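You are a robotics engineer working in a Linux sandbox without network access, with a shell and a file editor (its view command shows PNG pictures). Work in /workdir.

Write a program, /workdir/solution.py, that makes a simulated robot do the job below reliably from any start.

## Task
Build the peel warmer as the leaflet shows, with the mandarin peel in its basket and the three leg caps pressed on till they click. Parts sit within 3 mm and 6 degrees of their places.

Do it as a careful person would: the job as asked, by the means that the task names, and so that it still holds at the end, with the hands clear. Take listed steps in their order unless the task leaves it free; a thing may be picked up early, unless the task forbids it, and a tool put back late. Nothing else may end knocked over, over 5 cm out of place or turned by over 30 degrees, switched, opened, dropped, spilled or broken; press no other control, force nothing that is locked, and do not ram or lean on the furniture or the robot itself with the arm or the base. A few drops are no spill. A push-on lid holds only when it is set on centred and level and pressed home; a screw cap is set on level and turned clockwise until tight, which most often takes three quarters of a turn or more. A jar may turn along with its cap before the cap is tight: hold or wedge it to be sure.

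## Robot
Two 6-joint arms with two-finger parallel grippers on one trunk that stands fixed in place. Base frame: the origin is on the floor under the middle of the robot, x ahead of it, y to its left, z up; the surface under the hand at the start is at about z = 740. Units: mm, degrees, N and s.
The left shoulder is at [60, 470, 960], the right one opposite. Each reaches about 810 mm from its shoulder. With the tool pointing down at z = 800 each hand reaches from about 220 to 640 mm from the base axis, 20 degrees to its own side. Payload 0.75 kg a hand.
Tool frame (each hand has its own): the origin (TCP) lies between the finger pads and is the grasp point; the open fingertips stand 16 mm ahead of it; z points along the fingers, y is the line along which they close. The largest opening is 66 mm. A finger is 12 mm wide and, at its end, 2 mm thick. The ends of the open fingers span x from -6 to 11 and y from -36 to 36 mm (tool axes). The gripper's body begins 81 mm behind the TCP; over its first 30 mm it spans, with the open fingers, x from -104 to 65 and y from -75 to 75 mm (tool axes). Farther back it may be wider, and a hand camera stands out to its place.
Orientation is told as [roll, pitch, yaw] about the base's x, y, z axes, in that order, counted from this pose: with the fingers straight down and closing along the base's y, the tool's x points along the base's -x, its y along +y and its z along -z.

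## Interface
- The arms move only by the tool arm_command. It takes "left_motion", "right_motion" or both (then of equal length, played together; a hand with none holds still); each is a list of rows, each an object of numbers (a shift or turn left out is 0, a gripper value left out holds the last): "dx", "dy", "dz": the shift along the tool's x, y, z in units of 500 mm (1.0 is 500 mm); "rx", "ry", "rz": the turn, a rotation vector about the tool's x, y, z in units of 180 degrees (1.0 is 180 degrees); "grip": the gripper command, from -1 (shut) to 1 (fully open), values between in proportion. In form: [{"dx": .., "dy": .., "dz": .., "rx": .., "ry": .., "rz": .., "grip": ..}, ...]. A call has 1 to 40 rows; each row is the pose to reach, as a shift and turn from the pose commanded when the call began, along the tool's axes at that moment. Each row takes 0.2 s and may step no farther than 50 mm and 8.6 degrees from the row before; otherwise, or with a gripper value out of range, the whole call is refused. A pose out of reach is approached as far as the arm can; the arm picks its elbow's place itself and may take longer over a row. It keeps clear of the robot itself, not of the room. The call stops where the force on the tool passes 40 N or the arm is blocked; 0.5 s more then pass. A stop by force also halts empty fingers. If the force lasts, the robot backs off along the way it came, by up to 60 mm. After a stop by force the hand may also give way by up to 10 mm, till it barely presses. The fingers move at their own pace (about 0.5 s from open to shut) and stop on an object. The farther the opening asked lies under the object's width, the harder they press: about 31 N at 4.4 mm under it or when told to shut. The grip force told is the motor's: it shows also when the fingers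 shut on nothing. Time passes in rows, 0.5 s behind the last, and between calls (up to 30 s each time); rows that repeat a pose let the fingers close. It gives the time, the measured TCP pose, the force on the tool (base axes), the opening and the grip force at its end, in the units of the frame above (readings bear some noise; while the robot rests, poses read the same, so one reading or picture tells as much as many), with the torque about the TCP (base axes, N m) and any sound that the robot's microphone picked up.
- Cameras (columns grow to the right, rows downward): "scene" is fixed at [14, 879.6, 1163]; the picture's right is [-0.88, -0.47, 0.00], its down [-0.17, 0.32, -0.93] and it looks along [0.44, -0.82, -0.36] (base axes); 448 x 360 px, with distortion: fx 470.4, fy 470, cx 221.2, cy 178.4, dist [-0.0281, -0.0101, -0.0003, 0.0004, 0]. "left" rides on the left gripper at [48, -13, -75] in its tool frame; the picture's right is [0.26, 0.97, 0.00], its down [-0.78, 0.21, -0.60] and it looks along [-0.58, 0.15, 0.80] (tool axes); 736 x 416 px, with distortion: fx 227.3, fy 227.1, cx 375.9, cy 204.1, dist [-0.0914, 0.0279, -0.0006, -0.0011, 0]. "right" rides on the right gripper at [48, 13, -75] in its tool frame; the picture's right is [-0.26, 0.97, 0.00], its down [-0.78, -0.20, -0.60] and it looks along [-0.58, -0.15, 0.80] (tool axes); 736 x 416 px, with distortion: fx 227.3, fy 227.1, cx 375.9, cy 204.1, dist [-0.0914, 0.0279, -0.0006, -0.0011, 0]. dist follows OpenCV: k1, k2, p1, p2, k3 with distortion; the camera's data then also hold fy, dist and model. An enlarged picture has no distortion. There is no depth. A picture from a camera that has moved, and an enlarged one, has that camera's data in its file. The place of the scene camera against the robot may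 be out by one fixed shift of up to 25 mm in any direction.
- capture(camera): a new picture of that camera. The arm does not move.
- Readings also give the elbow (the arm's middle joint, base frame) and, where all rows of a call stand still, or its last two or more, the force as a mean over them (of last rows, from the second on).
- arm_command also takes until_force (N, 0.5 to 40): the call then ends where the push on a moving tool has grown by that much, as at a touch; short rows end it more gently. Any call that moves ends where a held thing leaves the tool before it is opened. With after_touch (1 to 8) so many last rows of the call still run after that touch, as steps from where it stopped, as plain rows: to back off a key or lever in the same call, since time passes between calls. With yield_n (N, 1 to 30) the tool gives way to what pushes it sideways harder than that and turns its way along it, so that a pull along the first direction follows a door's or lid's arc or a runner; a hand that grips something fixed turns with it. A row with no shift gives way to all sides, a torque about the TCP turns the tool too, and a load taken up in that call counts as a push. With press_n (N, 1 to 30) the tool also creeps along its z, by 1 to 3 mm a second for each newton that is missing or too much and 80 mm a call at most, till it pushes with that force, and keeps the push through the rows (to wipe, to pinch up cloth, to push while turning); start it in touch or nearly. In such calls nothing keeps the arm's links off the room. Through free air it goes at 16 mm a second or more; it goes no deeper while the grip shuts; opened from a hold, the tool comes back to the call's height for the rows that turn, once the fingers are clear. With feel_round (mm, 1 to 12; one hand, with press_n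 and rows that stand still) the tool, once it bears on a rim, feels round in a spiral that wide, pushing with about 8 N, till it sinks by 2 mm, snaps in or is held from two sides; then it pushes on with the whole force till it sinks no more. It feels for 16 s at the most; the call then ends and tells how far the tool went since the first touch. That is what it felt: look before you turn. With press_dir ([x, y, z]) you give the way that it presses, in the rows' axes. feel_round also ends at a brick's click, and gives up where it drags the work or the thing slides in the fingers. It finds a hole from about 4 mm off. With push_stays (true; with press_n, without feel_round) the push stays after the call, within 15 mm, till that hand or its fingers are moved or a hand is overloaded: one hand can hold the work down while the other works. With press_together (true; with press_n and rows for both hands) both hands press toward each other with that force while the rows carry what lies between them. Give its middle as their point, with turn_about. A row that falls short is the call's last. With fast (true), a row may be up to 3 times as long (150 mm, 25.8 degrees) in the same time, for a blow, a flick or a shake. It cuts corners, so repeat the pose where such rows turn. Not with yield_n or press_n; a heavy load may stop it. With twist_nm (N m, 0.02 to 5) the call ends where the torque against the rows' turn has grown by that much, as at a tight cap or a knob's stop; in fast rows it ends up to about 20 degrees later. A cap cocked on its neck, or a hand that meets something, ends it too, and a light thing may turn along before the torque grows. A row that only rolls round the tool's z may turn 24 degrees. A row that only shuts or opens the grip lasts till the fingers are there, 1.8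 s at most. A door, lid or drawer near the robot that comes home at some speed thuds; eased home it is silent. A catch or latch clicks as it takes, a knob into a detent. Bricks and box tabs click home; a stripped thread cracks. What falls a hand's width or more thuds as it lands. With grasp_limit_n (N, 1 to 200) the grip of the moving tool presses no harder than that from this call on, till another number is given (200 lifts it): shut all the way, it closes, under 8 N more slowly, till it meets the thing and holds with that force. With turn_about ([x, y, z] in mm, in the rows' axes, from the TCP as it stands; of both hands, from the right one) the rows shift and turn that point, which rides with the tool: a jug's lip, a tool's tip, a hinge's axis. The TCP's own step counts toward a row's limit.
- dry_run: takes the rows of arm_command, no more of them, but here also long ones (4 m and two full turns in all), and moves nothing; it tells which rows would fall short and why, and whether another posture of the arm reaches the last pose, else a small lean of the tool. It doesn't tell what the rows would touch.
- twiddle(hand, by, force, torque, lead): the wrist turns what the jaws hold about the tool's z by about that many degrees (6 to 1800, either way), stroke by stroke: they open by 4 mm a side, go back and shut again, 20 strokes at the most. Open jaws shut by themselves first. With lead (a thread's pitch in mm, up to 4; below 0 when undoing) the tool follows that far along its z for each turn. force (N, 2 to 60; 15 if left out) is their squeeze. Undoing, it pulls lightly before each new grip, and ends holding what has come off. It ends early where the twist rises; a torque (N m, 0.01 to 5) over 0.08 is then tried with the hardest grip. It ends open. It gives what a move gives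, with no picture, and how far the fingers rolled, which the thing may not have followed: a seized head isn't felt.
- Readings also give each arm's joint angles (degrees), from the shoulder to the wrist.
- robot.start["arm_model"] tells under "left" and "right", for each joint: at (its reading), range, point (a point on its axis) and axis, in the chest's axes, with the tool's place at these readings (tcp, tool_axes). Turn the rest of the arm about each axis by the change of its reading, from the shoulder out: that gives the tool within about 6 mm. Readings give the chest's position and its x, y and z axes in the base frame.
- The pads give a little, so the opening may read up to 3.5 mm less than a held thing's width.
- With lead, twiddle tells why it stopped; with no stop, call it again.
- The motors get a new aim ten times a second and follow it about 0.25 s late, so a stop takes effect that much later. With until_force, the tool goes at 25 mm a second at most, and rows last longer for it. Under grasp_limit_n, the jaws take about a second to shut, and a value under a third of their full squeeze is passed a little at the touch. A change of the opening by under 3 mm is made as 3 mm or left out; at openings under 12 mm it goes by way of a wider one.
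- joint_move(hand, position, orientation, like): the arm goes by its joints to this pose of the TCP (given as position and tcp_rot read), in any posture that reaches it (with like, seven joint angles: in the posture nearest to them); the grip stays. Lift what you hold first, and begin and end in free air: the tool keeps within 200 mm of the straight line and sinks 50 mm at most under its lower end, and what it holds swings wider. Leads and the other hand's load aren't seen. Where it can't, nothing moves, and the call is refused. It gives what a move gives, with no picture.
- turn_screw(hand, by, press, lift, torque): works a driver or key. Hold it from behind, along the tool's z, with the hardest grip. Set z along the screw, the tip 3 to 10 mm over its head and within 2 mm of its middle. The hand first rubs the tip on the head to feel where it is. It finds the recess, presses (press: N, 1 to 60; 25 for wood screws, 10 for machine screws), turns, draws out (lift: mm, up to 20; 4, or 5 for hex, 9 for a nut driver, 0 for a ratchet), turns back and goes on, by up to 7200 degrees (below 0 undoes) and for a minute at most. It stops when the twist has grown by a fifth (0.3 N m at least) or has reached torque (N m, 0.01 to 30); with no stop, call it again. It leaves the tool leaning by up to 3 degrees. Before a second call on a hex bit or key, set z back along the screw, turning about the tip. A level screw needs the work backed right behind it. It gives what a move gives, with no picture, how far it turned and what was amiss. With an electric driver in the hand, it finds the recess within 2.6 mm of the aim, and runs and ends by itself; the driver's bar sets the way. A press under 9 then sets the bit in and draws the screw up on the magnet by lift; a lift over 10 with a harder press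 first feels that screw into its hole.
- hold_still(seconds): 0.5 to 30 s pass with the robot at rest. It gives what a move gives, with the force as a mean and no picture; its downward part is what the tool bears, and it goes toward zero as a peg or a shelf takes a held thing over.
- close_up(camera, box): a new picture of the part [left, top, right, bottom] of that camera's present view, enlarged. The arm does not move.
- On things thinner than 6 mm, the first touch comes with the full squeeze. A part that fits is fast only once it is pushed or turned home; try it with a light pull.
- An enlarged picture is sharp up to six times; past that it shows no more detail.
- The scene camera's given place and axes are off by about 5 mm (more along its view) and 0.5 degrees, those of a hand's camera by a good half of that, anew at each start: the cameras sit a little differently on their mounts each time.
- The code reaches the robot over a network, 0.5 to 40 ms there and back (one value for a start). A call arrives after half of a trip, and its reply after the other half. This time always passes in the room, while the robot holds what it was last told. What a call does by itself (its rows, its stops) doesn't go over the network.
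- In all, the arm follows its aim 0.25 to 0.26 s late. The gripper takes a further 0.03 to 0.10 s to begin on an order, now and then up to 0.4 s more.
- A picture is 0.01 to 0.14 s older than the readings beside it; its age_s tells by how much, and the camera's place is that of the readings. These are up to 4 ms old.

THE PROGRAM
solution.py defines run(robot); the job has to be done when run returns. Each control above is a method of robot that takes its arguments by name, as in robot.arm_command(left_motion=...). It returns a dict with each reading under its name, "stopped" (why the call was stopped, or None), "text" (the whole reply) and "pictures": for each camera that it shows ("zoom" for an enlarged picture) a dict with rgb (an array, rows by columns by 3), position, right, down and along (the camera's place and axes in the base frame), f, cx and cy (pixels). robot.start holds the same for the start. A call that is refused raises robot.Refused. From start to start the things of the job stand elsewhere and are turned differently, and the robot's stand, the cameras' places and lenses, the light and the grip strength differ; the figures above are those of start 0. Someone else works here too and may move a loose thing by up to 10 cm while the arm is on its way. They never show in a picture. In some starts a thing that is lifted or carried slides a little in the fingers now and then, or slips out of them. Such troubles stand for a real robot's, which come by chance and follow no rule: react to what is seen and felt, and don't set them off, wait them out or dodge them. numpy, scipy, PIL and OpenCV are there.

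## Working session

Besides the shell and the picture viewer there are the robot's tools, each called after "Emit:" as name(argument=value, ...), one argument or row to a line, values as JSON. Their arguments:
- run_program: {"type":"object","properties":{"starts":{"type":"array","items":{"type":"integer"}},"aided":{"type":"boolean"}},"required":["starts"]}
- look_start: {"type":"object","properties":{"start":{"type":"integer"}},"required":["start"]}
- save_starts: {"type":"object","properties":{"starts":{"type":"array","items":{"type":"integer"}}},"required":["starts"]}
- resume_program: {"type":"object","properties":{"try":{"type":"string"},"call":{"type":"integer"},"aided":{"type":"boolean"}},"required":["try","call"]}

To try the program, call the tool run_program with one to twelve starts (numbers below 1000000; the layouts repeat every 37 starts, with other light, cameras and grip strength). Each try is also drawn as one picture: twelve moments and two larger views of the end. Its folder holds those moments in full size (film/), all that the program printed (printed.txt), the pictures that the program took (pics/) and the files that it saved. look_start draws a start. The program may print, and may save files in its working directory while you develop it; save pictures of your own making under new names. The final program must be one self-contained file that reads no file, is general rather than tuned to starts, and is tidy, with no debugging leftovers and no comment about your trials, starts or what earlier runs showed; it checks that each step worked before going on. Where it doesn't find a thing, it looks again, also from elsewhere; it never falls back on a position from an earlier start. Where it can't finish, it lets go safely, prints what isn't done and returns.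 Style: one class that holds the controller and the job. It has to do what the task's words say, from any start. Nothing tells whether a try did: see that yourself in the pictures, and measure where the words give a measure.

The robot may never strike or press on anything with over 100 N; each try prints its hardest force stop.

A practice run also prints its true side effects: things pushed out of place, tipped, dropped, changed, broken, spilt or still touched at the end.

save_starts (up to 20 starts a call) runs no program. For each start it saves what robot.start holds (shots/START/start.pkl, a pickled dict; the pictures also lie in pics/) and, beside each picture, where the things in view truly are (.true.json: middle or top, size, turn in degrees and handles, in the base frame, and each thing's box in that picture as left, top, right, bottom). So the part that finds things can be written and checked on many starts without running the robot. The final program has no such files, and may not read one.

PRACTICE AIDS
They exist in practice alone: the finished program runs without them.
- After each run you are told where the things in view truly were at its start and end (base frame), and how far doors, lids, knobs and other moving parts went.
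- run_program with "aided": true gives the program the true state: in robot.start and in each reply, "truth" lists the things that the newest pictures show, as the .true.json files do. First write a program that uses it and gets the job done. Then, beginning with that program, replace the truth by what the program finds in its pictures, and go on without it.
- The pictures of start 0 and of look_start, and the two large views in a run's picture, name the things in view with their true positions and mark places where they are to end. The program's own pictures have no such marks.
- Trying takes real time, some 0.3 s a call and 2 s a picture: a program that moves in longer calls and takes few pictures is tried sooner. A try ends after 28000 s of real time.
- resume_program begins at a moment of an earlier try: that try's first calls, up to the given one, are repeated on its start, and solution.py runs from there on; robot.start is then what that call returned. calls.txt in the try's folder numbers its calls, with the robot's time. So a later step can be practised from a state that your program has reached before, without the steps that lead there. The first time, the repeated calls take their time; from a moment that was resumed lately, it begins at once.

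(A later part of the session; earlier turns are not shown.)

```bash
cd /workdir; cat src/e_ctl.py src/f_look.py
```

```text
class PeelWarmerJob:
    """The arm controller and the job."""

    def __init__(self, robot):
        self.robot = robot
        self.arms = {hand: self.describe_arm(hand) for hand in HANDS}
        self.table = 740.0
        self.ground = np.full(GRID.shape[:2], np.nan)
        self.relief = np.full(GRID.shape[:2], BOARD)
        self.span = (-570.0, 570.0)
        self.leaflet = None
        self.sightings = []
        self.parts = [Record(kind=kind, solid=SHAPES[kind], frame=None, grip=None, home=None, last=None, fallen=False,
                             share=0.0, place=(0, 0), origin=None, **vars(PARTS[kind]))
                      for kind in PARTS for _ in range(3 if kind in ("leg", "cap") else 1)]
        self.base = self.parts[0]
        self.base.home = np.eye(4)
        self.stands = []
        self.clicked = False
        self.read(robot.start)

    @property
    def things(self):
        """All that is known to be on the table."""
        return [thing for thing in self.parts + self.stands if thing.frame is not None]

    @property
    def assembly(self):
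        """The base with all that is seated on it, as one thing."""
        members = [(thing.solid, thing.home) for thing in self.parts if thing.home is not None]
        return Record(kind="base", solid=compound(members), frame=self.base.frame)

    # ---- Arms

    def describe_arm(self, hand):
        start = self.robot.start
        model = start["arm_model"][hand]
        shoulder, elbow, wrist = (np.array(model["point"][k]) for k in (1, 3, 5))
        links = np.linalg.norm([elbow - shoulder, wrist - elbow, model["tcp"] - wrist], axis=1)
        tool, camera = self.read_pose(start, hand), self.picture_pose(start["pictures"][hand])
        mount = pose(CAMERA_PLACES[hand], tool[:3, :3].T @ camera[:3, :3])
        return Record(hand=hand, shoulder=shoulder + start["chest position"], links=links, mount=mount, eye=mount,
                      bias=(camera - tool @ mount)[:3, 3], trim=np.zeros(16), aim=None, way=np.zeros(6), opening=66.0, held=None, wood=None, parked=False,
                      slipped=False)

    @staticmethod
    def read_pose(reading, hand):
        rotation = Rotation.from_euler("xyz", reading[hand + "_tcp_rot"], degrees=True).as_matrix()
        return pose(reading[hand + "_position"], rotation @ TOOL_DOWN)

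    @staticmethod
    def picture_pose(picture):
        axes = np.array([picture["right"], picture["down"], picture["along"]]).T
        return pose(picture["position"], Rotation.from_matrix(axes).as_matrix())

    def read(self, reading):
        for hand, arm in self.arms.items():
            self.set_joints(arm, solve_joints(arm, shifted(self.read_pose(reading, hand), arm.bias)))
            arm.width = reading[hand + "_gripper_width"]
            arm.force = np.array(reading[hand + "_ft_force"])
        self.clicked |= any(sound in str(reading.get("heard")) for sound in ("snap", "click"))
        return reading

    @staticmethod
    def set_joints(arm, q):
        arm.q = q
        if arm.held:
            arm.held.frame = tool_at(arm, q) @ arm.held.grip

    def take_aim(self, arm):
        """Give the motors a known aim at the arm's present place."""
        aim = forward(arm, arm.q + lag(arm, arm.q).mean(axis=0))
        angles = Rotation.from_matrix(aim[:3, :3] @ TOOL_DOWN).as_euler("xyz", degrees=True)
        self.read(self.robot.joint_move(hand=arm.hand, position=aim[:3, 3].tolist(), orientation=angles.tolist()))
        arm.aim = solve_joints(arm, aim)

    def send(self, arm, aims, pace=45.0, rest=2, **options):
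        """Lead the motors through some joint aims, at most pace (mm) in a row, and let them rest."""
        rows, last, arm.parked = [], arm.aim, False
        for aim in aims:
            count = 1
            while True:
                steps = [last + (aim - last) * k / count for k in range(count + 1)]
                frames = [forward(arm, q) for q in steps]
                moves = np.array([twist_to(a, b) for a, b in zip(frames, frames[1:])])
                excess = max(np.linalg.norm(moves[:, :3], axis=1).max() / pace,
                             np.degrees(np.linalg.norm(moves[:, 3:], axis=1).max()) / 8,
                             np.degrees(np.abs(aim - last).max()) / count / 12)
                if excess <= 1:
                    break
                count = int(np.ceil(count * excess))
            rows += steps[1:]
            last = aim
        rows += [last] * rest
        while rows:
            origin, batch = inverse(forward(arm, arm.aim)), []
            for q in rows[:40]:
                step = origin @ forward(arm, q)
                if batch and angle_of(step) > 150:
                    break
                values = np.r_[step[:3, 3] / 500, turn_vector(step[:3, :3]) / np.pi, arm.opening / 33 - 1]
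                batch.append(dict(zip(("dx", "dy", "dz", "rx", "ry", "rz", "grip"), values.tolist())))
            reply = self.read(self.robot.arm_command(**{arm.hand + "_motion": batch}, **options))
            arm.aim, rows = rows[len(batch) - 1], rows[len(batch):]
            arm.slipped = "left the tool" in (reply["stopped"] or "")
            if reply["stopped"]:
                arm.aim = arm.q
                raise RuntimeError(reply["stopped"])
        return reply

    def drive(self, arm, path, pace=45.0, rest=2):
        """Bring the readings along a joint path. Each aim leads its joint by the lag that friction causes."""
        aims, last, lead = [], arm.q, np.clip(arm.aim - arm.q, *lag(arm, arm.q))
        for q in path:
            way = np.clip((q - last) / np.radians(0.1), -1, 1)
            backward, onward = lag(arm, q)
            lead = lead + np.abs(way) * (np.where(way > 0, onward, backward) - lead)
            aims.append(q + lead)
            arm.way, last = np.where(np.abs(way) > 0.5, np.sign(way), arm.way), q
        return self.send(arm, aims, pace, rest)

    def steer(self, arm, tool, point=PAD * EZ, slack=1.0, push=0.0):
        """One small, exact step toward a tool pose, with a further push (N) straight down if asked."""
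        step = fine_step(arm, tool, point, slack)
        step += push * -jacobian(arm, arm.q, apply(tool, point))[2] / STIFFNESS
        play = 0.8 * np.ptp(lag(arm, arm.q), axis=0) * np.sign(step) * (step * arm.way < 0)
        arm.way = np.where(step != 0, np.sign(step), arm.way)
        self.send(arm, [arm.aim + step + play], pace=6, rest=1)
        return apply(tool_at(arm, arm.q), point) - apply(tool, point)

    def settle(self, arm, tool, point=PAD * EZ, within=(0.4, 1.5)):
        """Steer a point of the tool to its place, within some millimetres sideways and in height."""
        for _ in range(7):
            now = tool_at(arm, arm.q)
            miss = apply(now, point) - apply(tool, point)
            if np.hypot(*miss[:2]) < within[0] and abs(miss[2]) < within[1] and angle_of(inverse(now) @ tool) < 1.5:
                break
            self.steer(arm, tool, point, within[1] / within[0])

    def relax(self, arm):
        """Stop pushing."""
        self.send(arm, [arm.q + np.clip(arm.aim - arm.q, *lag(arm, arm.q))], rest=1)

    def set_fingers(self, arm, opening, squeeze=200):
        arm.opening = float(min(opening, 66))
        self.send(arm, [], rest=3 if opening else 8 if squeeze < 30 else 5, grasp_limit_n=squeeze)

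    # ---- Looking

    def photo(self, arm, point=None, radius=None):
        """A view from a hand's camera, enlarged around a point if one is given."""
        if point is None:
            picture = self.robot.capture(camera=arm.hand)["pictures"][arm.hand]
        else:
            box = zoom_box(self.robot.start["pictures"][arm.hand], camera_at(arm, arm.q, arm.trim), point, radius)
            picture = self.robot.close_up(camera=arm.hand, box=box)["pictures"]["zoom"]
        q = solve_joints(arm, self.picture_pose(picture) @ inverse(arm.mount))
        arm.bias += 0.15 * np.clip((forward(arm, q) - forward(arm, arm.q))[:3, 3], -1, 1)
        view = make_view(picture, camera_at(arm, q, arm.trim), finger_hulls(tool_at(arm, q), arm.width))
        view.q = q
        self.set_joints(arm, q)
        return view

    def adjust(self):
        """Fit both arms' joint offsets, sag and camera mounts, and the table's height, to all sightings of the base."""
        spread = np.r_[np.tile(TRIM_SPREAD, 2), 5.0, 1e3, 1e3, 1e3]
        prior = np.r_[np.zeros(32), 740.0, self.base.frame[:2, 3], heading(self.base.frame)]

        def misfit(x):
            trims, base = dict(left=x[:16], right=x[16:32]), pose([x[33], x[34], x[32]], about_z(x[35]))
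            errors = []
            for arm, q, seen in self.sightings:
                frame = camera_at(arm, q, trims[arm.hand]) @ seen
                errors.append(twist_to(nearest_third(base, frame), frame) / SIGHTING_SPREAD)
            errors = np.ravel(errors)
            return np.r_[errors / (1 + (errors / 3) ** 2) ** 0.25, (x - prior) / spread]

        start = np.r_[self.arms["left"].trim, self.arms["right"].trim, self.table, prior[33:]]
        fit = least_squares(misfit, start, x_scale=np.minimum(spread, 5), max_nfev=15)
        self.arms["left"].trim, self.arms["right"].trim, self.table = fit.x[:16], fit.x[16:32], fit.x[32]
        self.base.frame = pose([fit.x[33], fit.x[34], self.table], about_z(fit.x[35]))
        return fit.fun[:-36].reshape(-1, 6)

    def find_fingers(self, arm):
        """Measure where the camera sits against its own fingers."""
        view = self.photo(arm, apply(tool_at(arm, arm.q), 5 * EZ), 32)
        view.frame, view.fingers = arm.eye, ()
        wire = finger_wire(arm.opening, arm.eye[:3, 3])
        trials = search(view, wire, [pose(depth * EZ) for depth in (-5, 0, 5)], 13, keep=3)
        fit = max((refine([view], wire, trial, (5, 0.5), blur=WIDE_BLUR) for trial in trials), key=lambda f: f.found)
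        if fit.found > 0.55:
            arm.eye = inverse(fit.frame) @ arm.eye
        return fit.found > 0.55

    def others(self, thing):
        return [other for other in self.things if other is not thing]

    def close_look(self, arm, thing, margin=12):
        """A view enlarged around a thing. The ragged peel is best fitted in a coarse one."""
        size = np.hypot(thing.solid.radius, thing.solid.height / 2)
        return self.photo(arm, middle_of(thing), size * (3 if thing.kind == "peel" else 1) + margin)

    def track(self, arm, thing, slack=(3, 3), reach=12):
        """Measure the pose of a thing that is about where it is thought to be. Tells whether it was there."""
        body, others = thing, self.others(thing)
        if thing is self.base:
            body, others = self.assembly, [other for other in others if other.kind == "stand" or other.home is None]
        view = self.close_look(arm, body)
        fit = refine([view], body.solid, thing.frame, slack, others, (14,) + WIDE_BLUR)
        if fit.found < 1.4 * FOUND:
            trials = [thing.frame]
            if thing is arm.held:
                tool = tool_at(arm, arm.q) @ pose(PAD * EZ)
                trials = [tool @ pose(rotation=about_y(a)) @ inverse(tool) @ thing.frame for a in np.arange(-6, 7) * 0.1]
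            for trial in search(view, body.solid, trials, reach, others, keep=3):
                fit = max(fit, refine([view], body.solid, trial, slack, others, WIDE_BLUR), key=lambda f: f.found)
        if fit.found < FOUND or fit.count < 20:
            return False
        thing.frame = fit.frame
        if thing is arm.held:
            thing.grip = inverse(tool_at(arm, arm.q)) @ fit.frame
        if thing is self.base:
            self.move_base(fit.frame)
        return True

    def move_base(self, frame):
        self.base.frame = frame
        for thing in self.parts:
            if thing.home is not None:
                thing.frame = frame @ thing.home

    # ---- Finding things

    def overview(self, arm):
        """A wide view with its materials, the table's part of it, and the places on the table that it shows well."""
        view = self.photo(arm)
        places = GRID[::2, ::2].reshape(-1, 3) + self.table * EZ
        wood = wood_colour(view, places)
        arm.wood = arm.wood if wood is None else wood
        if arm.wood is None:
            raise RuntimeError("the table is not in view")
        view.materials = material_maps(view, arm.wood)
        view.floor = view.materials["wood"] + view.materials["board"]
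        view.table = table_mask(view.floor)
        pixels, seen = in_the_clear(view, places)
        near = np.linalg.norm(places - view.frame[:3, 3], axis=1) < 1.45 * (view.frame[2, 3] - self.table) + 30
        view.places = places[seen & near][sample(view.table, pixels[seen & near][None])[0] > 0.5]
        return view

    def map_ground(self, view):
        """Note where a view shows bare table, where boards, and where the foot of the leaflet."""
        pixels, seen = in_the_clear(view, GRID + self.table * EZ)
        seen &= np.linalg.norm(GRID + self.table * EZ - view.frame[:3, 3], axis=2) < 1.5 * (view.frame[2, 3] - self.table)
        board = sample(view.materials["board"], project(view, GRID + (self.table + BOARD) * EZ)[0]) > 0.5
        wood = sample(view.materials["wood"] * view.table, pixels) > 0.5
        self.ground[seen] = np.where(board, BOARD, np.where(wood, 0, np.nan))[seen]
        self.relief = relief_of(self.ground)
        across = GRID[0, np.isfinite(self.ground).sum(axis=0) > 40, 1]
        self.span = across.min(initial=self.span[0]), across.max(initial=self.span[1])
        white = np.uint8(seen & (sample(view.materials["white"] * view.table, pixels) > 0.5))
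        white[GRID[..., 0] < self.base.frame[0, 3] + self.base.solid.radius] = 0
        count, labels, stats, _ = cv2.connectedComponentsWithStats(cv2.morphologyEx(white, cv2.MORPH_OPEN, np.ones((3, 3))))
        for label in 1 + np.flatnonzero((stats[1:, 4] * CELL ** 2 > 4000) & (stats[1:, 2] * CELL > 110)):
            paper = GRID[labels == label]
            foot = paper[paper[:, 0] < paper[:, 0].min() + 30]
            x, right, left = self.leaflet or (np.inf, np.inf, -np.inf)
            if foot[:, 0].min() < x + 30 and abs(np.median(foot[:, 1]) - self.base.frame[1, 3]) < 250:
                self.leaflet = min(x, foot[:, 0].min()), min(right, foot[:, 1].min()), max(left, foot[:, 1].max())

    def candidates(self, view, thing):
        """The likeliest places for the middle of a missing part, by its colour and size, or by its glass rim."""
        chances, free = sum(view.materials[name] for name in thing.materials), view.floor.copy()
        for other in self.things:
            covered = silhouette(view, other)
            free[covered] = 1
            if other.kind != "stand" and not (thing.fallen and other.kind in ("base", "ring")):
                chances[covered] = 0
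        solid, near, found = thing.solid, cv2.blur(chances, (15, 15)), []
        lying = attitudes(thing.kind, True)[2][0][:9] if thing.kind == "leg" and thing.fallen else []
        for rotation in [np.eye(3)] + lying if len(view.places) else []:
            places = view.places + EZ * (BOARD / 2 + max(abs(rotation[2, 2]) * solid.height / 2, 8))
            if solid.clear:
                found += best_places(places, rim_likeness(view, solid, places) - 0.25, solid.radius + 25)
            if thing.kind != "ring":
                places = places[sample(near, project(view, places)[0][None])[0] > 0.02]
            if len(places) and (thing.fallen or not solid.clear):
                found += best_places(places, likeness(view, chances, free, solid, rotation, places), solid.radius + 25)
        found.sort(key=lambda candidate: -candidate[0])
        return [place for score, place in found[:3] if score > 0.1]

    def identify(self, arm, view, thing, middle):
        """Look closely at a place, and take the part to be there if its outline and its colour fit.
        Only a part that has been handled can be on top of another."""
        solid, others = thing.solid, self.others(thing)
        crowded = any(np.linalg.norm((middle_of(other) - middle)[:2]) < 0.7 * (other.solid.radius + solid.radius)
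                      for other in others if other.kind != "stand")
        if crowded and not thing.fallen:
            return False
        size = np.hypot(solid.radius, solid.height / 2)
        close = self.photo(arm, middle, size * (3 if thing.kind == "peel" else 1) + 20)
        fit = recognise(close, thing.kind, middle, 10 + 0.3 * size, others, thing.fallen)
        if fit is None or fit.found < FOUND + 0.13 * (crowded and solid.clear):
            return False
        lowest = apply(fit.frame, solid.hull)[:, 2].min() - self.table
        share = self.colour_share(view, thing, fit.frame)[0]
        if not -12 < lowest < (175 if thing.fallen else 30) or share < 0.15 and not solid.clear:
            return False
        thing.frame, thing.share = fit.frame, share
        if thing.kind == "leg" and tilt_of(fit.frame) < 10 and not thing.fallen:
            self.stands = [stand for stand in self.stands if np.linalg.norm((stand.frame - fit.frame)[:2, 3]) > 30]
            foot = pose([*fit.frame[:2, 3], self.table + BOARD])
            self.stands.append(Record(kind="stand", solid=SHAPES["stand"], frame=foot))
        return True

    @staticmethod
    def colour_share(view, thing, frame):
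        chances = sum(view.materials[name] for name in thing.materials)
        return np.ravel(coverage(view, chances, apply(frame, thing.solid.skin)[None]))

    def look_over(self, arm, point, distances, turn_by=0, slope=0.55):
        """Go to where a point is seen from above, at a slope, and survey the table round it."""
        wanted = about_z(bearing(arm, point) + turn_by) @ unit([slope, 0, -1])
        self.go_look(arm, self.viewpoints(arm, point, distances, leans=range(-30, 51, 10)),
                     lambda o: o.strain + angle(o.sight, wanted) / 5)
        return self.survey(arm)

    def survey(self, arm):
        """Take a wide view: map the ground, notice what has gone, and find what is missing."""
        if arm.opening:
            self.set_fingers(arm, 0)
        view = self.overview(arm)
        self.map_ground(view)
        loose = [thing for thing in self.parts if thing.home is None]
        for thing in loose:
            if thing.frame is not None and well_seen(view.frame, middle_of(thing)):
                share, seen = self.colour_share(view, thing, thing.frame)
                if seen == 1 and share < 0.4 * thing.share and not self.identify(arm, view, thing, middle_of(thing)):
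                    self.lose(thing)
        tried = set()
        for thing in sorted(loose, key=lambda thing: -thing.solid.radius):
            if thing.frame is None and thing.kind not in tried:
                if not any(self.identify(arm, view, thing, place) for place in self.candidates(view, thing)):
                    tried.add(thing.kind)
        return view

    def lose(self, thing):
        thing.last, thing.frame = middle_of(thing), None

    def find(self, wanted):
        """Survey the table until the parts are found, always where it has been searched least, and first round
        where they were last seen."""
        area, lookouts = SEARCH_AREA + self.table * EZ, []
        need = 1.0 + sum(30 * (np.linalg.norm((area - thing.last)[:, :2], axis=1) < 130)
                         for thing in wanted if thing.last is not None) + 2 * (area[:, 0] < self.base.frame[0, 3] + 120)
        for arm, x, y in product(self.arms.values(), range(280, 641, 90), range(0, 521, 130)):
            point = np.array([x, y * np.sign(arm.shoulder[1]), self.table])
            for option in self.viewpoints(arm, point, (350,), range(-50, 51, 25), range(-30, 31, 15)):
                option.arm, option.shows = arm, well_seen(option.tool @ arm.eye, area)
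                lookouts.append(option)
        for _ in range(14):
            if all(thing.frame is not None for thing in wanted):
                break
            lookouts.sort(key=lambda o: need[o.shows].sum() / (12 + o.strain))
            while self.clearance(lookouts[-1].arm, lookouts[-1].tool) < 28:
                lookouts.pop()
            best = lookouts.pop()
            need[best.shows] *= 0.1
            self.travel(best.arm, best.tool)
            self.survey(best.arm)
        return all(thing.frame is not None for thing in wanted)

    def inspect(self, thing):
        """Find a part if need be, and measure it and its neighbours from near by. Gives the arm that looked."""
        for turn_by in (0, 40, -40, 0):
            if thing.frame is None and not self.find([thing]):
                break
            middle = middle_of(thing)
            arm = self.arm_for(middle)
            view = self.look_over(arm, middle, (220, 250, 300), turn_by)
            if thing.frame is None:
                continue
            for other in self.others(thing):
                if other.kind != "stand" and np.linalg.norm(middle_of(other) - middle) < 130 + other.solid.radius:
                    self.glance(view, other)
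            if self.identify(arm, view, thing, middle_of(thing)):
                return arm
            if turn_by:
                self.lose(thing)
        thing.fallen = True
        raise RuntimeError("it is not to be seen")

    def glance(self, view, thing):
        """Correct the place of a loose thing by a wide view."""
        if thing.home is None:
            fit = refine([view], thing.solid, thing.frame, (3, 0.5), self.others(thing), (4, 3, 2, 1.3))
            if fit.found > 0.5 and fit.count > 15:
                thing.frame = fit.frame

    def find_base_again(self, arm):
        """Step back to measure the base, with all that is on it. If it has been moved, look round for it."""
        body, middle, start = self.assembly, middle_of(self.assembly), arm.q
        self.go_look(arm, self.viewpoints(arm, middle, (220, 260)), lambda o: o.strain + 6 * np.linalg.norm(o.q - start))
        for turn_by in (0, 35, -35, None):
            if self.track(arm, self.base, (3, 0.5)):
                self.base.last = None
                return
            if turn_by is not None:
                self.base.last = middle
                self.go_look(arm, self.viewpoints(arm, middle, (330, 380), [turn_by]), lambda o: o.strain + 10 * o.sight[2])
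                view, others = self.photo(arm, middle, 190), [arm.held] * bool(arm.held)
                trials = [body.frame @ pose(rotation=about_z(a)) for a in range(-60, 60, 12)]
                fits = [refine([view], body.solid, trial, (15, 4), others, WIDE_BLUR)
                        for trial in search(view, body.solid, trials, 110, others)]
                for fit in sorted(fits, key=lambda f: f.found):
                    if fit.found > FOUND:
                        self.move_base(fit.frame)
        raise RuntimeError("the base is not to be seen")

    def find_base(self, arm):
        """Look for the base before the arm's errors are known. Gives the view and the fit."""
        for x, y in ((490, 0), (400, 0), (580, 0), (490, 150), (490, -150)):
            point = np.array([x, y, self.table])
            self.go_look(arm, self.viewpoints(arm, point, (380,)), lambda o: o.strain + 5 * o.sight[2])
            self.base.frame = None
            for place in self.candidates(self.overview(arm), self.base):
                view = self.photo(arm, place, 130)
                fit = recognise(view, "base", place, 30, depths=(0.92, 0.96, 1, 1.04, 1.08))
                if fit is not None and fit.found > FOUND:
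                    return view, fit
        raise RuntimeError("the base is not to be seen")

    def calibrate(self, arm):
        """Sight the base from all round, to learn where the arm truly is. Tells whether the sightings agree."""
        view, fit = self.find_base(arm)
        self.base.frame, visited = pose([*fit.frame[:2, 3], self.table], about_z(heading(fit.frame))), []
        while True:
            visited.append(view.q)
            if fit is not None and fit.found > FOUND:
                self.sightings.append((arm, view.q, inverse(view.frame) @ fit.frame))
                errors = self.adjust()
            if len(visited) == 7:
                return sum(seen is arm for seen, *_ in self.sightings) >= 5 and np.abs(errors).max() < 6.5
            middle, lowest = middle_of(self.base), self.table + (210 if len(visited) < 2 else 165)
            options = self.viewpoints(arm, middle, (230, 280, 340), range(-40, 41, 20), range(10, 51, 10), (-50, 0, 50))
            self.go_look(arm, [o for o in options if o.tool[2, 3] > lowest and o.strain < 2.5], lambda o: o.strain - min(
                np.linalg.norm(np.degrees(o.q - q) * [2, 2, 1, 1, 1, 0.4]) for q in visited) / 10)
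            view = self.photo(arm, middle, 110)
            eye = view.frame[:3, 3]
            trials = search(view, self.base.solid, [shifted(self.base.frame, (middle - eye) * k) for k in (-0.03, 0, 0.03)], 30)
            fit = max((refine([view], self.base.solid, trial, (20, 10), blur=WIDE_BLUR) for trial in trials),
                      key=lambda f: f.found, default=None)

    def get_ready(self):
        for arm in self.arms.values():
            self.take_aim(arm)
        for arm in self.arms.values():
            self.park(arm)
        for arm in self.arms.values():
            self.set_fingers(arm, 40)
            for x, y in ((400, 450), (450, 300), (330, 0)):
                point = np.array([x, y * np.sign(arm.shoulder[1]), self.table])
                self.go_look(arm, self.viewpoints(arm, point, (380,)), lambda o: o.strain + 5 * o.sight[2])
                if self.find_fingers(arm):
                    break
            else:
                raise RuntimeError("the fingers are not to be seen")
            self.set_fingers(arm, 0)
        for _ in range(3):
            self.sightings = []
            if all(self.calibrate(arm) for arm in self.arms.values()):
                return
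        raise RuntimeError("the sightings of the base do not agree")
```

```bash
cd /workdir; cat src/f_plan.py src/a_geom.py src/c_shapes.py src/d_grip.py
```

```text
    # ---- Paths

    def ground_at(self, points):
        """The ground's height over the table."""
        cells = np.round((points[:, :2] - GRID[0, 0, :2]) / CELL).astype(int)
        return self.relief[tuple(np.clip(cells, 0, np.array(self.relief.shape) - 1).T)]

    def gaps(self, tool, opening, held=None, skip=()):
        """The distances, up to 30 mm, from the hand and what it holds to the table's ends, the ground and each thing."""
        points = np.concatenate([*both_fingers(FINGER, opening), BODY])
        if held is not None:
            points = np.r_[points, np.c_[apply(held.grip, held.solid.hull), np.zeros(len(held.solid.hull))]]
        points, margins = apply(tool, points[:, :3]), points[:, 3]
        height = points[:, 2] - self.table
        inboard = np.minimum(points[:, 1] - self.span[0], self.span[1] - points[:, 1])
        gaps = [(inboard - margins).min(), (height - self.ground_at(points) - margins).min()]
        if self.leaflet is not None:
            foot, right, left = self.leaflet
            beside = np.maximum(right - points[:, 1], points[:, 1] - left)
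            gaps.append((np.maximum(foot + 0.55 * height - points[:, 0], beside) - margins).min())
        for thing in self.things:
            if thing is held or any(thing is other for other in skip):
                continue
            local, solid = apply(inverse(thing.frame), points), thing.solid
            rough = np.max([np.hypot(local[:, 0], local[:, 1]) - solid.radius, local[:, 2] - solid.height, -local[:, 2]], 0)
            near = rough - margins < 30
            if near.any():
                gaps.append((distance_to(solid, thing.frame, points[near]) - margins[near]).min())
        return np.minimum(gaps, 30)

    def clearance(self, arm, tool):
        return self.gaps(tool, max(arm.opening, arm.width), arm.held).min()

    def effort(self, arm, tool, opening, rise=0.0, skip=(), leeway=0.0):
        """How awkward and how crowded it is to bring the open fingers to a pose and away again."""
        postures = [joints_for(arm, way) for way in (tool, backed(tool, 60), shifted(tool, rise * EZ))]
        cost = max(strain(q) for q in postures)
        if cost > 10 + 2 * leeway or np.abs(postures[0] - postures[1]).max() > 0.9:
            return np.inf
        gaps = self.gaps(tool, opening, skip=skip) + leeway
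        if gaps.min() < 0.3 or any(self.gaps(backed(tool, d), opening, skip=skip).min() + leeway < 1 for d in (12, 30, 55)):
            return np.inf
        return cost + (8 / (gaps + 1) - 0.25).sum()

    def raised(self, arm, q, height):
        """The posture with the tool at least this high, drawn in toward the shoulder as far as that needs."""
        tool = tool_at(arm, q)
        if tool[2, 3] >= height:
            return q
        tool[2, 3] = height
        inward = unit((arm.shoulder - tool[:3, 3] + 200 * tool[:3, 2]) * [1, 1, 0])
        for distance in range(0, 200, 10):
            lifted = joints_for(arm, shifted(tool, distance * inward))
            if lifted[2] > min(q[2], np.radians(25)):
                break
        return np.clip(lifted, JOINT_LOW, JOINT_HIGH)

    def route(self, arm, goal):
        """Joint waypoints to a posture: up, across and down, as low as leaves room."""
        def room(q):
            return self.clearance(arm, tool_at(arm, q))

        def least(a, b):
            count = int(np.abs(b - a).max() / np.radians(3)) + 2
            return min(room(a + (b - a) * k / count) for k in range(1, count))

        wanted, best = min(20, room(arm.q) + 12, room(goal) + 12), (-np.inf, None)
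        for height in (0, *self.table + np.arange(60, 380, 30)):
            up, over = self.raised(arm, arm.q, height), self.raised(arm, goal, height)
            if height and up is arm.q and over is goal:
                continue
            gap = least(up, over)
            path = [q for q in (up, over) if q is not arm.q and q is not goal] + [goal]
            if gap >= wanted:
                return path
            best = max(best, (gap, path), key=lambda option: option[0])
        return best[1]

    def travel(self, arm, tool, rest=3):
        for other in self.arms.values():
            if other is not arm:
                self.park(other)
        self.drive(arm, self.route(arm, joints_for(arm, tool)), 30 if arm.held else 45, rest)

    def slide(self, arm, tool, pace=15.0, rest=1):
        """Move the fingers along a straight line to a pose."""
        start = tool_at(arm, arm.q)
        twist = twist_to(start, tool)
        count = int(np.linalg.norm(twist[:3]) / 20) + 1
        self.drive(arm, [joints_for(arm, nudged(start, twist * k / count)) for k in range(1, count + 1)], pace, rest)

    def park(self, arm):
        if not arm.parked:
            rest = pose([arm.shoulder[0] + 230, arm.shoulder[1], self.table + 300], TOOL_DOWN)
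            self.drive(arm, self.route(arm, joints_for(arm, rest)), rest=0)
            arm.parked = True

    def viewpoints(self, arm, point, distances, turns=range(-90, 91, 15), leans=range(-10, 51, 10), spins=(0,)):
        """Reachable poses from which the hand's camera sees a point clear of the fingers."""
        ray = arm.eye[:3, :3] @ unit([0, -0.5, 1])
        for distance, yaw, lean, spin in product(distances, turns, leans, spins):
            rotation = leaning(bearing(arm, point) + yaw, lean) @ about_z(spin)
            tool = pose(point - rotation @ (distance * ray + arm.eye[:3, 3]), rotation)
            q = joints_for(arm, tool)
            if strain(q) < 8:
                yield Record(tool=tool, q=q, sight=rotation @ ray, distance=distance, strain=strain(q))

    def go_look(self, arm, options, cost):
        """Go to the viewpoint of least cost that leaves the hand enough room."""
        for option in sorted(options, key=cost):
            if self.clearance(arm, option.tool) >= 28:
                return self.travel(arm, option.tool)
        raise RuntimeError("no place to look from")

    def arm_for(self, point):
        return min(self.arms.values(), key=lambda arm: np.linalg.norm(arm.shoulder - point))
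from itertools import product
from types import SimpleNamespace as Record

import cv2
import numpy as np
from scipy.ndimage import distance_transform_edt
from scipy.optimize import least_squares
from scipy.spatial import ConvexHull
from scipy.spatial.transform import Rotation

EX, EY, EZ = np.eye(3)


def unit(v):
    v = np.asarray(v, float)
    return v / np.maximum(np.linalg.norm(v, axis=-1, keepdims=True), 1e-9)


def turn(vector):
    """Rotation matrix of a rotation vector (radians)."""
    return cv2.Rodrigues(np.asarray(vector, float))[0]


def turn_vector(matrix):
    return Rotation.from_matrix(matrix).as_rotvec()


def swing(a, b):
    """The shortest rotation that takes direction a to direction b."""
    axis = np.cross(unit(a), unit(b))
    if np.linalg.norm(axis) < 1e-9:
        axis = 1e-9 * np.cross(a, [0.3, 0.5, 0.8])
    return turn(axis / np.linalg.norm(axis) * np.radians(angle(a, b)))


def angle(a, b):
    return np.degrees(np.arccos(np.clip(unit(a) @ unit(b), -1, 1)))


def pose(position=(0, 0, 0), rotation=np.eye(3)):
    result = np.eye(4)
    result[:3, :3], result[:3, 3] = rotation, position
    return result


def inverse(frame):
    return pose(-frame[:3, :3].T @ frame[:3, 3], frame[:3, :3].T)


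def apply(frame, points):
    return np.asarray(points, float) @ frame[:3, :3].T + frame[:3, 3]


def shifted(frame, shift):
    return pose(frame[:3, 3] + shift, frame[:3, :3])


def nudged(frame, twist):
    """A frame shifted by twist[:3] and turned about its origin by twist[3:]."""
    return pose(frame[:3, 3] + twist[:3], turn(twist[3:]) @ frame[:3, :3])


def twist_to(start, goal):
    return np.r_[goal[:3, 3] - start[:3, 3], turn_vector(goal[:3, :3] @ start[:3, :3].T)]


def about_z(degrees):
    return turn(EZ * np.radians(degrees))


def angle_of(frame):
    return np.degrees(np.linalg.norm(turn_vector(frame[:3, :3])))


def heading(frame):
    return np.degrees(np.arctan2(frame[1, 0], frame[0, 0]))


def nearest_third(frame, other):
    """Of the three like-looking turns of a frame about its axis, the one nearest to another frame."""
    return frame @ pose(rotation=about_z(120 * np.round(heading(inverse(frame) @ other) / 120)))




AXIS = [(0, 0)]
SOCKETS = [(62 * np.cos(a), 62 * np.sin(a)) for a in np.radians([0, 120, 240])]
SHAPES = {
    "base": shape((AXIS, [(0, 0), (79.8, 0), (79.8, 10, .3), (78.2, 12, .3), (0, 12)]),
                  (SOCKETS, [(5.1, 12), (11.9, 12, .3), (10.4, 30, .7), (6, 30, .5), (5.1, 28.6, .7)]),
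                  (AXIS, [(0, 12), (3.6, 12, .5), (3.6, 15.6), (2.5, 17.5), (0, 17.5)]),
                  (AXIS, [(29.9, 12), (33.8, 12), (33.8, 15.2), (32.8, 16.2), (30.9, 16.2), (29.9, 15.2)])),
    "holder": shape((AXIS, [(4.5, 1.3), (5.6, 0, .5), (23.5, 0), (24, .6), (24, 12, .4), (21, 12, .5), (20, 11, .5),
                            (20, 7, .3), (4.5, 7, 1)])),
    "tealight": shape((AXIS, [(0, 0), (18, 0), (19, 1), (19, 15.2), (18.75, 16, 1), (0, 16)])),
    "chimney": shape((AXIS, [(25.9, 0, 1), (29, 0, 1), (29, 52.1, 1), (25.9, 52.1, 1)]), clear=True),
    "leg": shape((AXIS, [(0, 0), (3.8, 0, .5), (4.9, 1.4, .5), (4.9, 18), (7.5, 18, .7), (7.5, 99.8, 1), (4, 99.8, .5),
                         (4, 116.6, .7), (1.9, 119, .7), (0, 119)])),
    "stand": shape((AXIS, [(5.1, 0), (13.5, 0), (11, 18, .5), (5.1, 18, .5)])),
    "ring": shape((AXIS, [(43.1, 0, .3), (54.15, 0), (54.15, 8, .5), (44, 8, .3), (43.1, 7.1, .3)]),
                  (SOCKETS, [(4.8, 1.3), (5.9, 0), (10.65, 0), (10.65, 8, .3), (4.8, 8, .8)])),
    "cap": shape((AXIS, [(4.15, 1, .7), (5.15, 0, .5), (7, 0, .3), (9, 2.9, .3), (9, 11, .5), (7, 15, .5), (3, 18, .5),
                         (0, 18), (0, 13), (4.15, 13)])),
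    "pot": shape((AXIS, [(0, 0), (36.8, 0), (41.9, 4.1), (41.9, 38.2), (50, 38.2, .3), (50, 40.8, .7), (41.9, 40.8, .3),
                         (41.9, 56, 1), (39.1, 56, 1), (39.1, 2.7, .4), (0, 2.7)])),
    "basket": shape((AXIS, [(0, 0), (28.9, 0), (30.3, 2.5), (30.3, 23.8), (38.3, 30.8), (38.3, 36.2), (43, 36.2),
                            (43, 49, 1), (40.3, 49, 1), (40.3, 38.8, .3), (35.1, 38.8, .7), (35.1, 31, .7),
                            (28.1, 24, .7), (28.1, 2), (0, 2)])),
    "peel": shape((AXIS, [(12.5, 0), (15.3, 0), (17.4, 5), (18, 10), (17.4, 15), (15.3, 20, 1), (12.5, 20, 1),
                          (15, 10)])),
    "lid": shape((AXIS, [(0, 0), (38.7, 0), (39.6, 1.1), (39.6, 5.7, 1), (26.2, 11.8, .4), (5.8, 14.6), (5.8, 20),
                         (7.9, 20), (10, 22), (10, 30.9, .5), (8, 33, .5), (0, 33)])),
}


def part(name, materials, hold, width, squeeze, mate, seat, entry, entered):
    return Record(name=name, materials=materials, hold=hold, width=width, squeeze=squeeze, mate=mate, seat=seat,
                  entry=entry, entered=entered, gap=min(7, (66 - width) / 2))


# In the leaflet's order. Where the fingers hold a part (radius, height), its width there and the squeeze it bears;
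# the part that it goes onto and the height of its seat; how far above the seat it first meets anything, and how far
# above the seat it is surely on its way in.
PARTS = {
    "base": part("base", ["black"], (0, 25), 22, 200, None, 0, 0, 0),
    "holder": part("tealight holder", ["teal"], (0, 11), 48, 20, "base", 12, 6, 2.5),
    "tealight": part("tealight", ["white"], (0, 13.5), 38, 8, "holder", 19, 5, 2.5),
    "chimney": part("glass chimney", ["grey", "white"], (0, 42), 58, 15, "base", 12, 24, 2.2),
    "leg": part("leg", ["brass"], (0, 82), 15, 200, "base", 12, 18, 9),
    "ring": part("pot ring", ["black"], (48.5, 7.5), 11.3, 200, "base", 112, 19, 8),
    "cap": part("leg cap", ["red"], (0, 8.5), 18, 200, "ring", 120, 11, 7),
    "pot": part("copper pot", ["copper"], (40.5, 49), 2.8, 200, "ring", 81.8, 38, 10),
    "basket": part("steeping basket", ["grey", "white"], (41.6, 47), 2.7, 200, "pot", 101.6, 36, 3),
    "peel": part("mandarin peel", ["orange", "copper"], (0, 13), 34, 4, "basket", 103.6, 47, 7),
    "lid": part("copper lid", ["copper"], (0, 27), 20, 200, "basket", 140.4, 9, 4),
}


def finger_section(z, x_low, x_high, thickness):
    """Corners of a finger's cross-section, with y counted outward from the pad at the tip. The pads toe in."""
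    inner = 0.102 * (16 - z)
    return [(x, y, z) for x in (x_low, x_high) for y in (inner, inner + thickness)]


def block(x, y, z):
    return [(a, b, c) for a in x for b in y for c in z]


def cloud(corners, spacing):
    """Points over the outside of a body between two four-cornered sections."""
    first, second = np.reshape(corners, (2, 2, 2, 3)).astype(float)
    counts = [int(np.ceil(np.linalg.norm(d, axis=-1).max() / spacing)) + 1
              for d in (second - first, np.r_[first[1] - first[0], second[1] - second[0]], second[:, 1] - second[:, 0])]
    u, v, w = (g.reshape(-1, 1) for g in np.meshgrid(*(np.linspace(0, 1, n) for n in counts)))
    box = first[..., None, :] * (1 - u) + second[..., None, :] * u
    side = box[0] * (1 - v) + box[1] * v
    points = (side[0] * (1 - w) + side[1] * w)[(np.c_[u, v, w] % 1 == 0).any(axis=1)]
    return np.c_[points, np.full(len(points), 0.3 * spacing)]


TIP, KNUCKLE = finger_section(16, -5.03, 5.03, 1.63), finger_section(-5, -12.7, 9, 9.2)
WAIST, BULGE = finger_section(-33, -23, 14.3, 18.8), finger_section(-44, -27, 22, 23.5)
ROOT, SLIDER = finger_section(-56, -28, 22, 25), finger_section(-76, -23, 16, 23)
FINGER = np.r_[cloud(TIP + KNUCKLE, 3) - [0, 0, 0, 0.9], cloud(KNUCKLE + WAIST, 7), cloud(BULGE + SLIDER, 14)]
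BODY = np.concatenate([cloud(block(*box), 16) for box in (
    ((-23, 18), (-78, 78), (-76, -105)), ((22, 60), (-22, 22), (-70, -92)), ((-104, -30), (-26, 26), (-90, -130)),
    ((-26, 26), (-26, 26), (-110, -230)))])


def tip_offset(opening):
    return max(0.0, opening / 2 - 0.1)


def both_fingers(points, opening):
    outward = np.array(points, float)
    outward[:, 1] += tip_offset(opening)
    mirrored = outward.copy()
    mirrored[:, 1] *= -1
    return outward, mirrored


def finger_hulls(tool, opening, margin=1.0):
    """The fingers as convex bodies that hide things from the hand's camera."""
    return [ConvexHull(apply(tool, corners)).equations - [0, 0, 0, margin]
            for piece in (TIP + WAIST, WAIST + BULGE + ROOT + SLIDER) for corners in both_fingers(piece, opening)]


def finger_wire(opening, eye):
    """The straight edges of both fingers that the hand's camera sees."""
    apex, fork = (-1.33, 1.8, -1.55), [(5.25, 5.35, -36.3), (-17.8, 6.4, -46.6)]
    ends = [(TIP[0], TIP[2]), (TIP[0], WAIST[0]), (TIP[2], WAIST[2]), (TIP[3], WAIST[3]), (apex, fork[0]), (apex, fork[1])]
    points, tangents = [], []
    for a, b in np.array(ends, float):
        steps = np.arange(0.5, np.linalg.norm(b - a), 0.8)[:, None]
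        for side, sign in zip(both_fingers(a + steps * unit(b - a), opening), (1, -1)):
            points.append(side)
            tangents.append(np.tile(unit(b - a) * [1, sign, 1], (len(side), 1)))
    points, tangents = np.concatenate(points), np.concatenate(tangents)
    seen = ~np.any([hidden_by_hull(hull, points, eye) for hull in finger_hulls(np.eye(4), opening, -0.15)], axis=0)
    return Record(wire=(points[seen], tangents[seen], np.ones(seen.sum())), members=(), radius=25.0, height=20.0)


def distance_to(solid, frame, points):
    """Signed distances from points to a solid."""
    local = apply(inverse(frame), points)
    ox, oy, r0, z0, r1, z1 = solid.faces.T[:6]
    dr, dz = r1 - r0, z1 - z0
    u, w = np.hypot(local[:, :1] - ox, local[:, 1:2] - oy) - r0, local[:, 2:] - z0
    along = np.clip((u * dr + w * dz) / (dr * dr + dz * dz), 0, 1)
    distance = np.hypot(u - along * dr, w - along * dz).min(axis=1)
    beneath = ((u >= 0) != (u >= dr)) & ((u * dz - w * dr) * dr > 0)
    return np.where((beneath * np.sign(dr)).sum(axis=1) < 0, -distance, distance)
```

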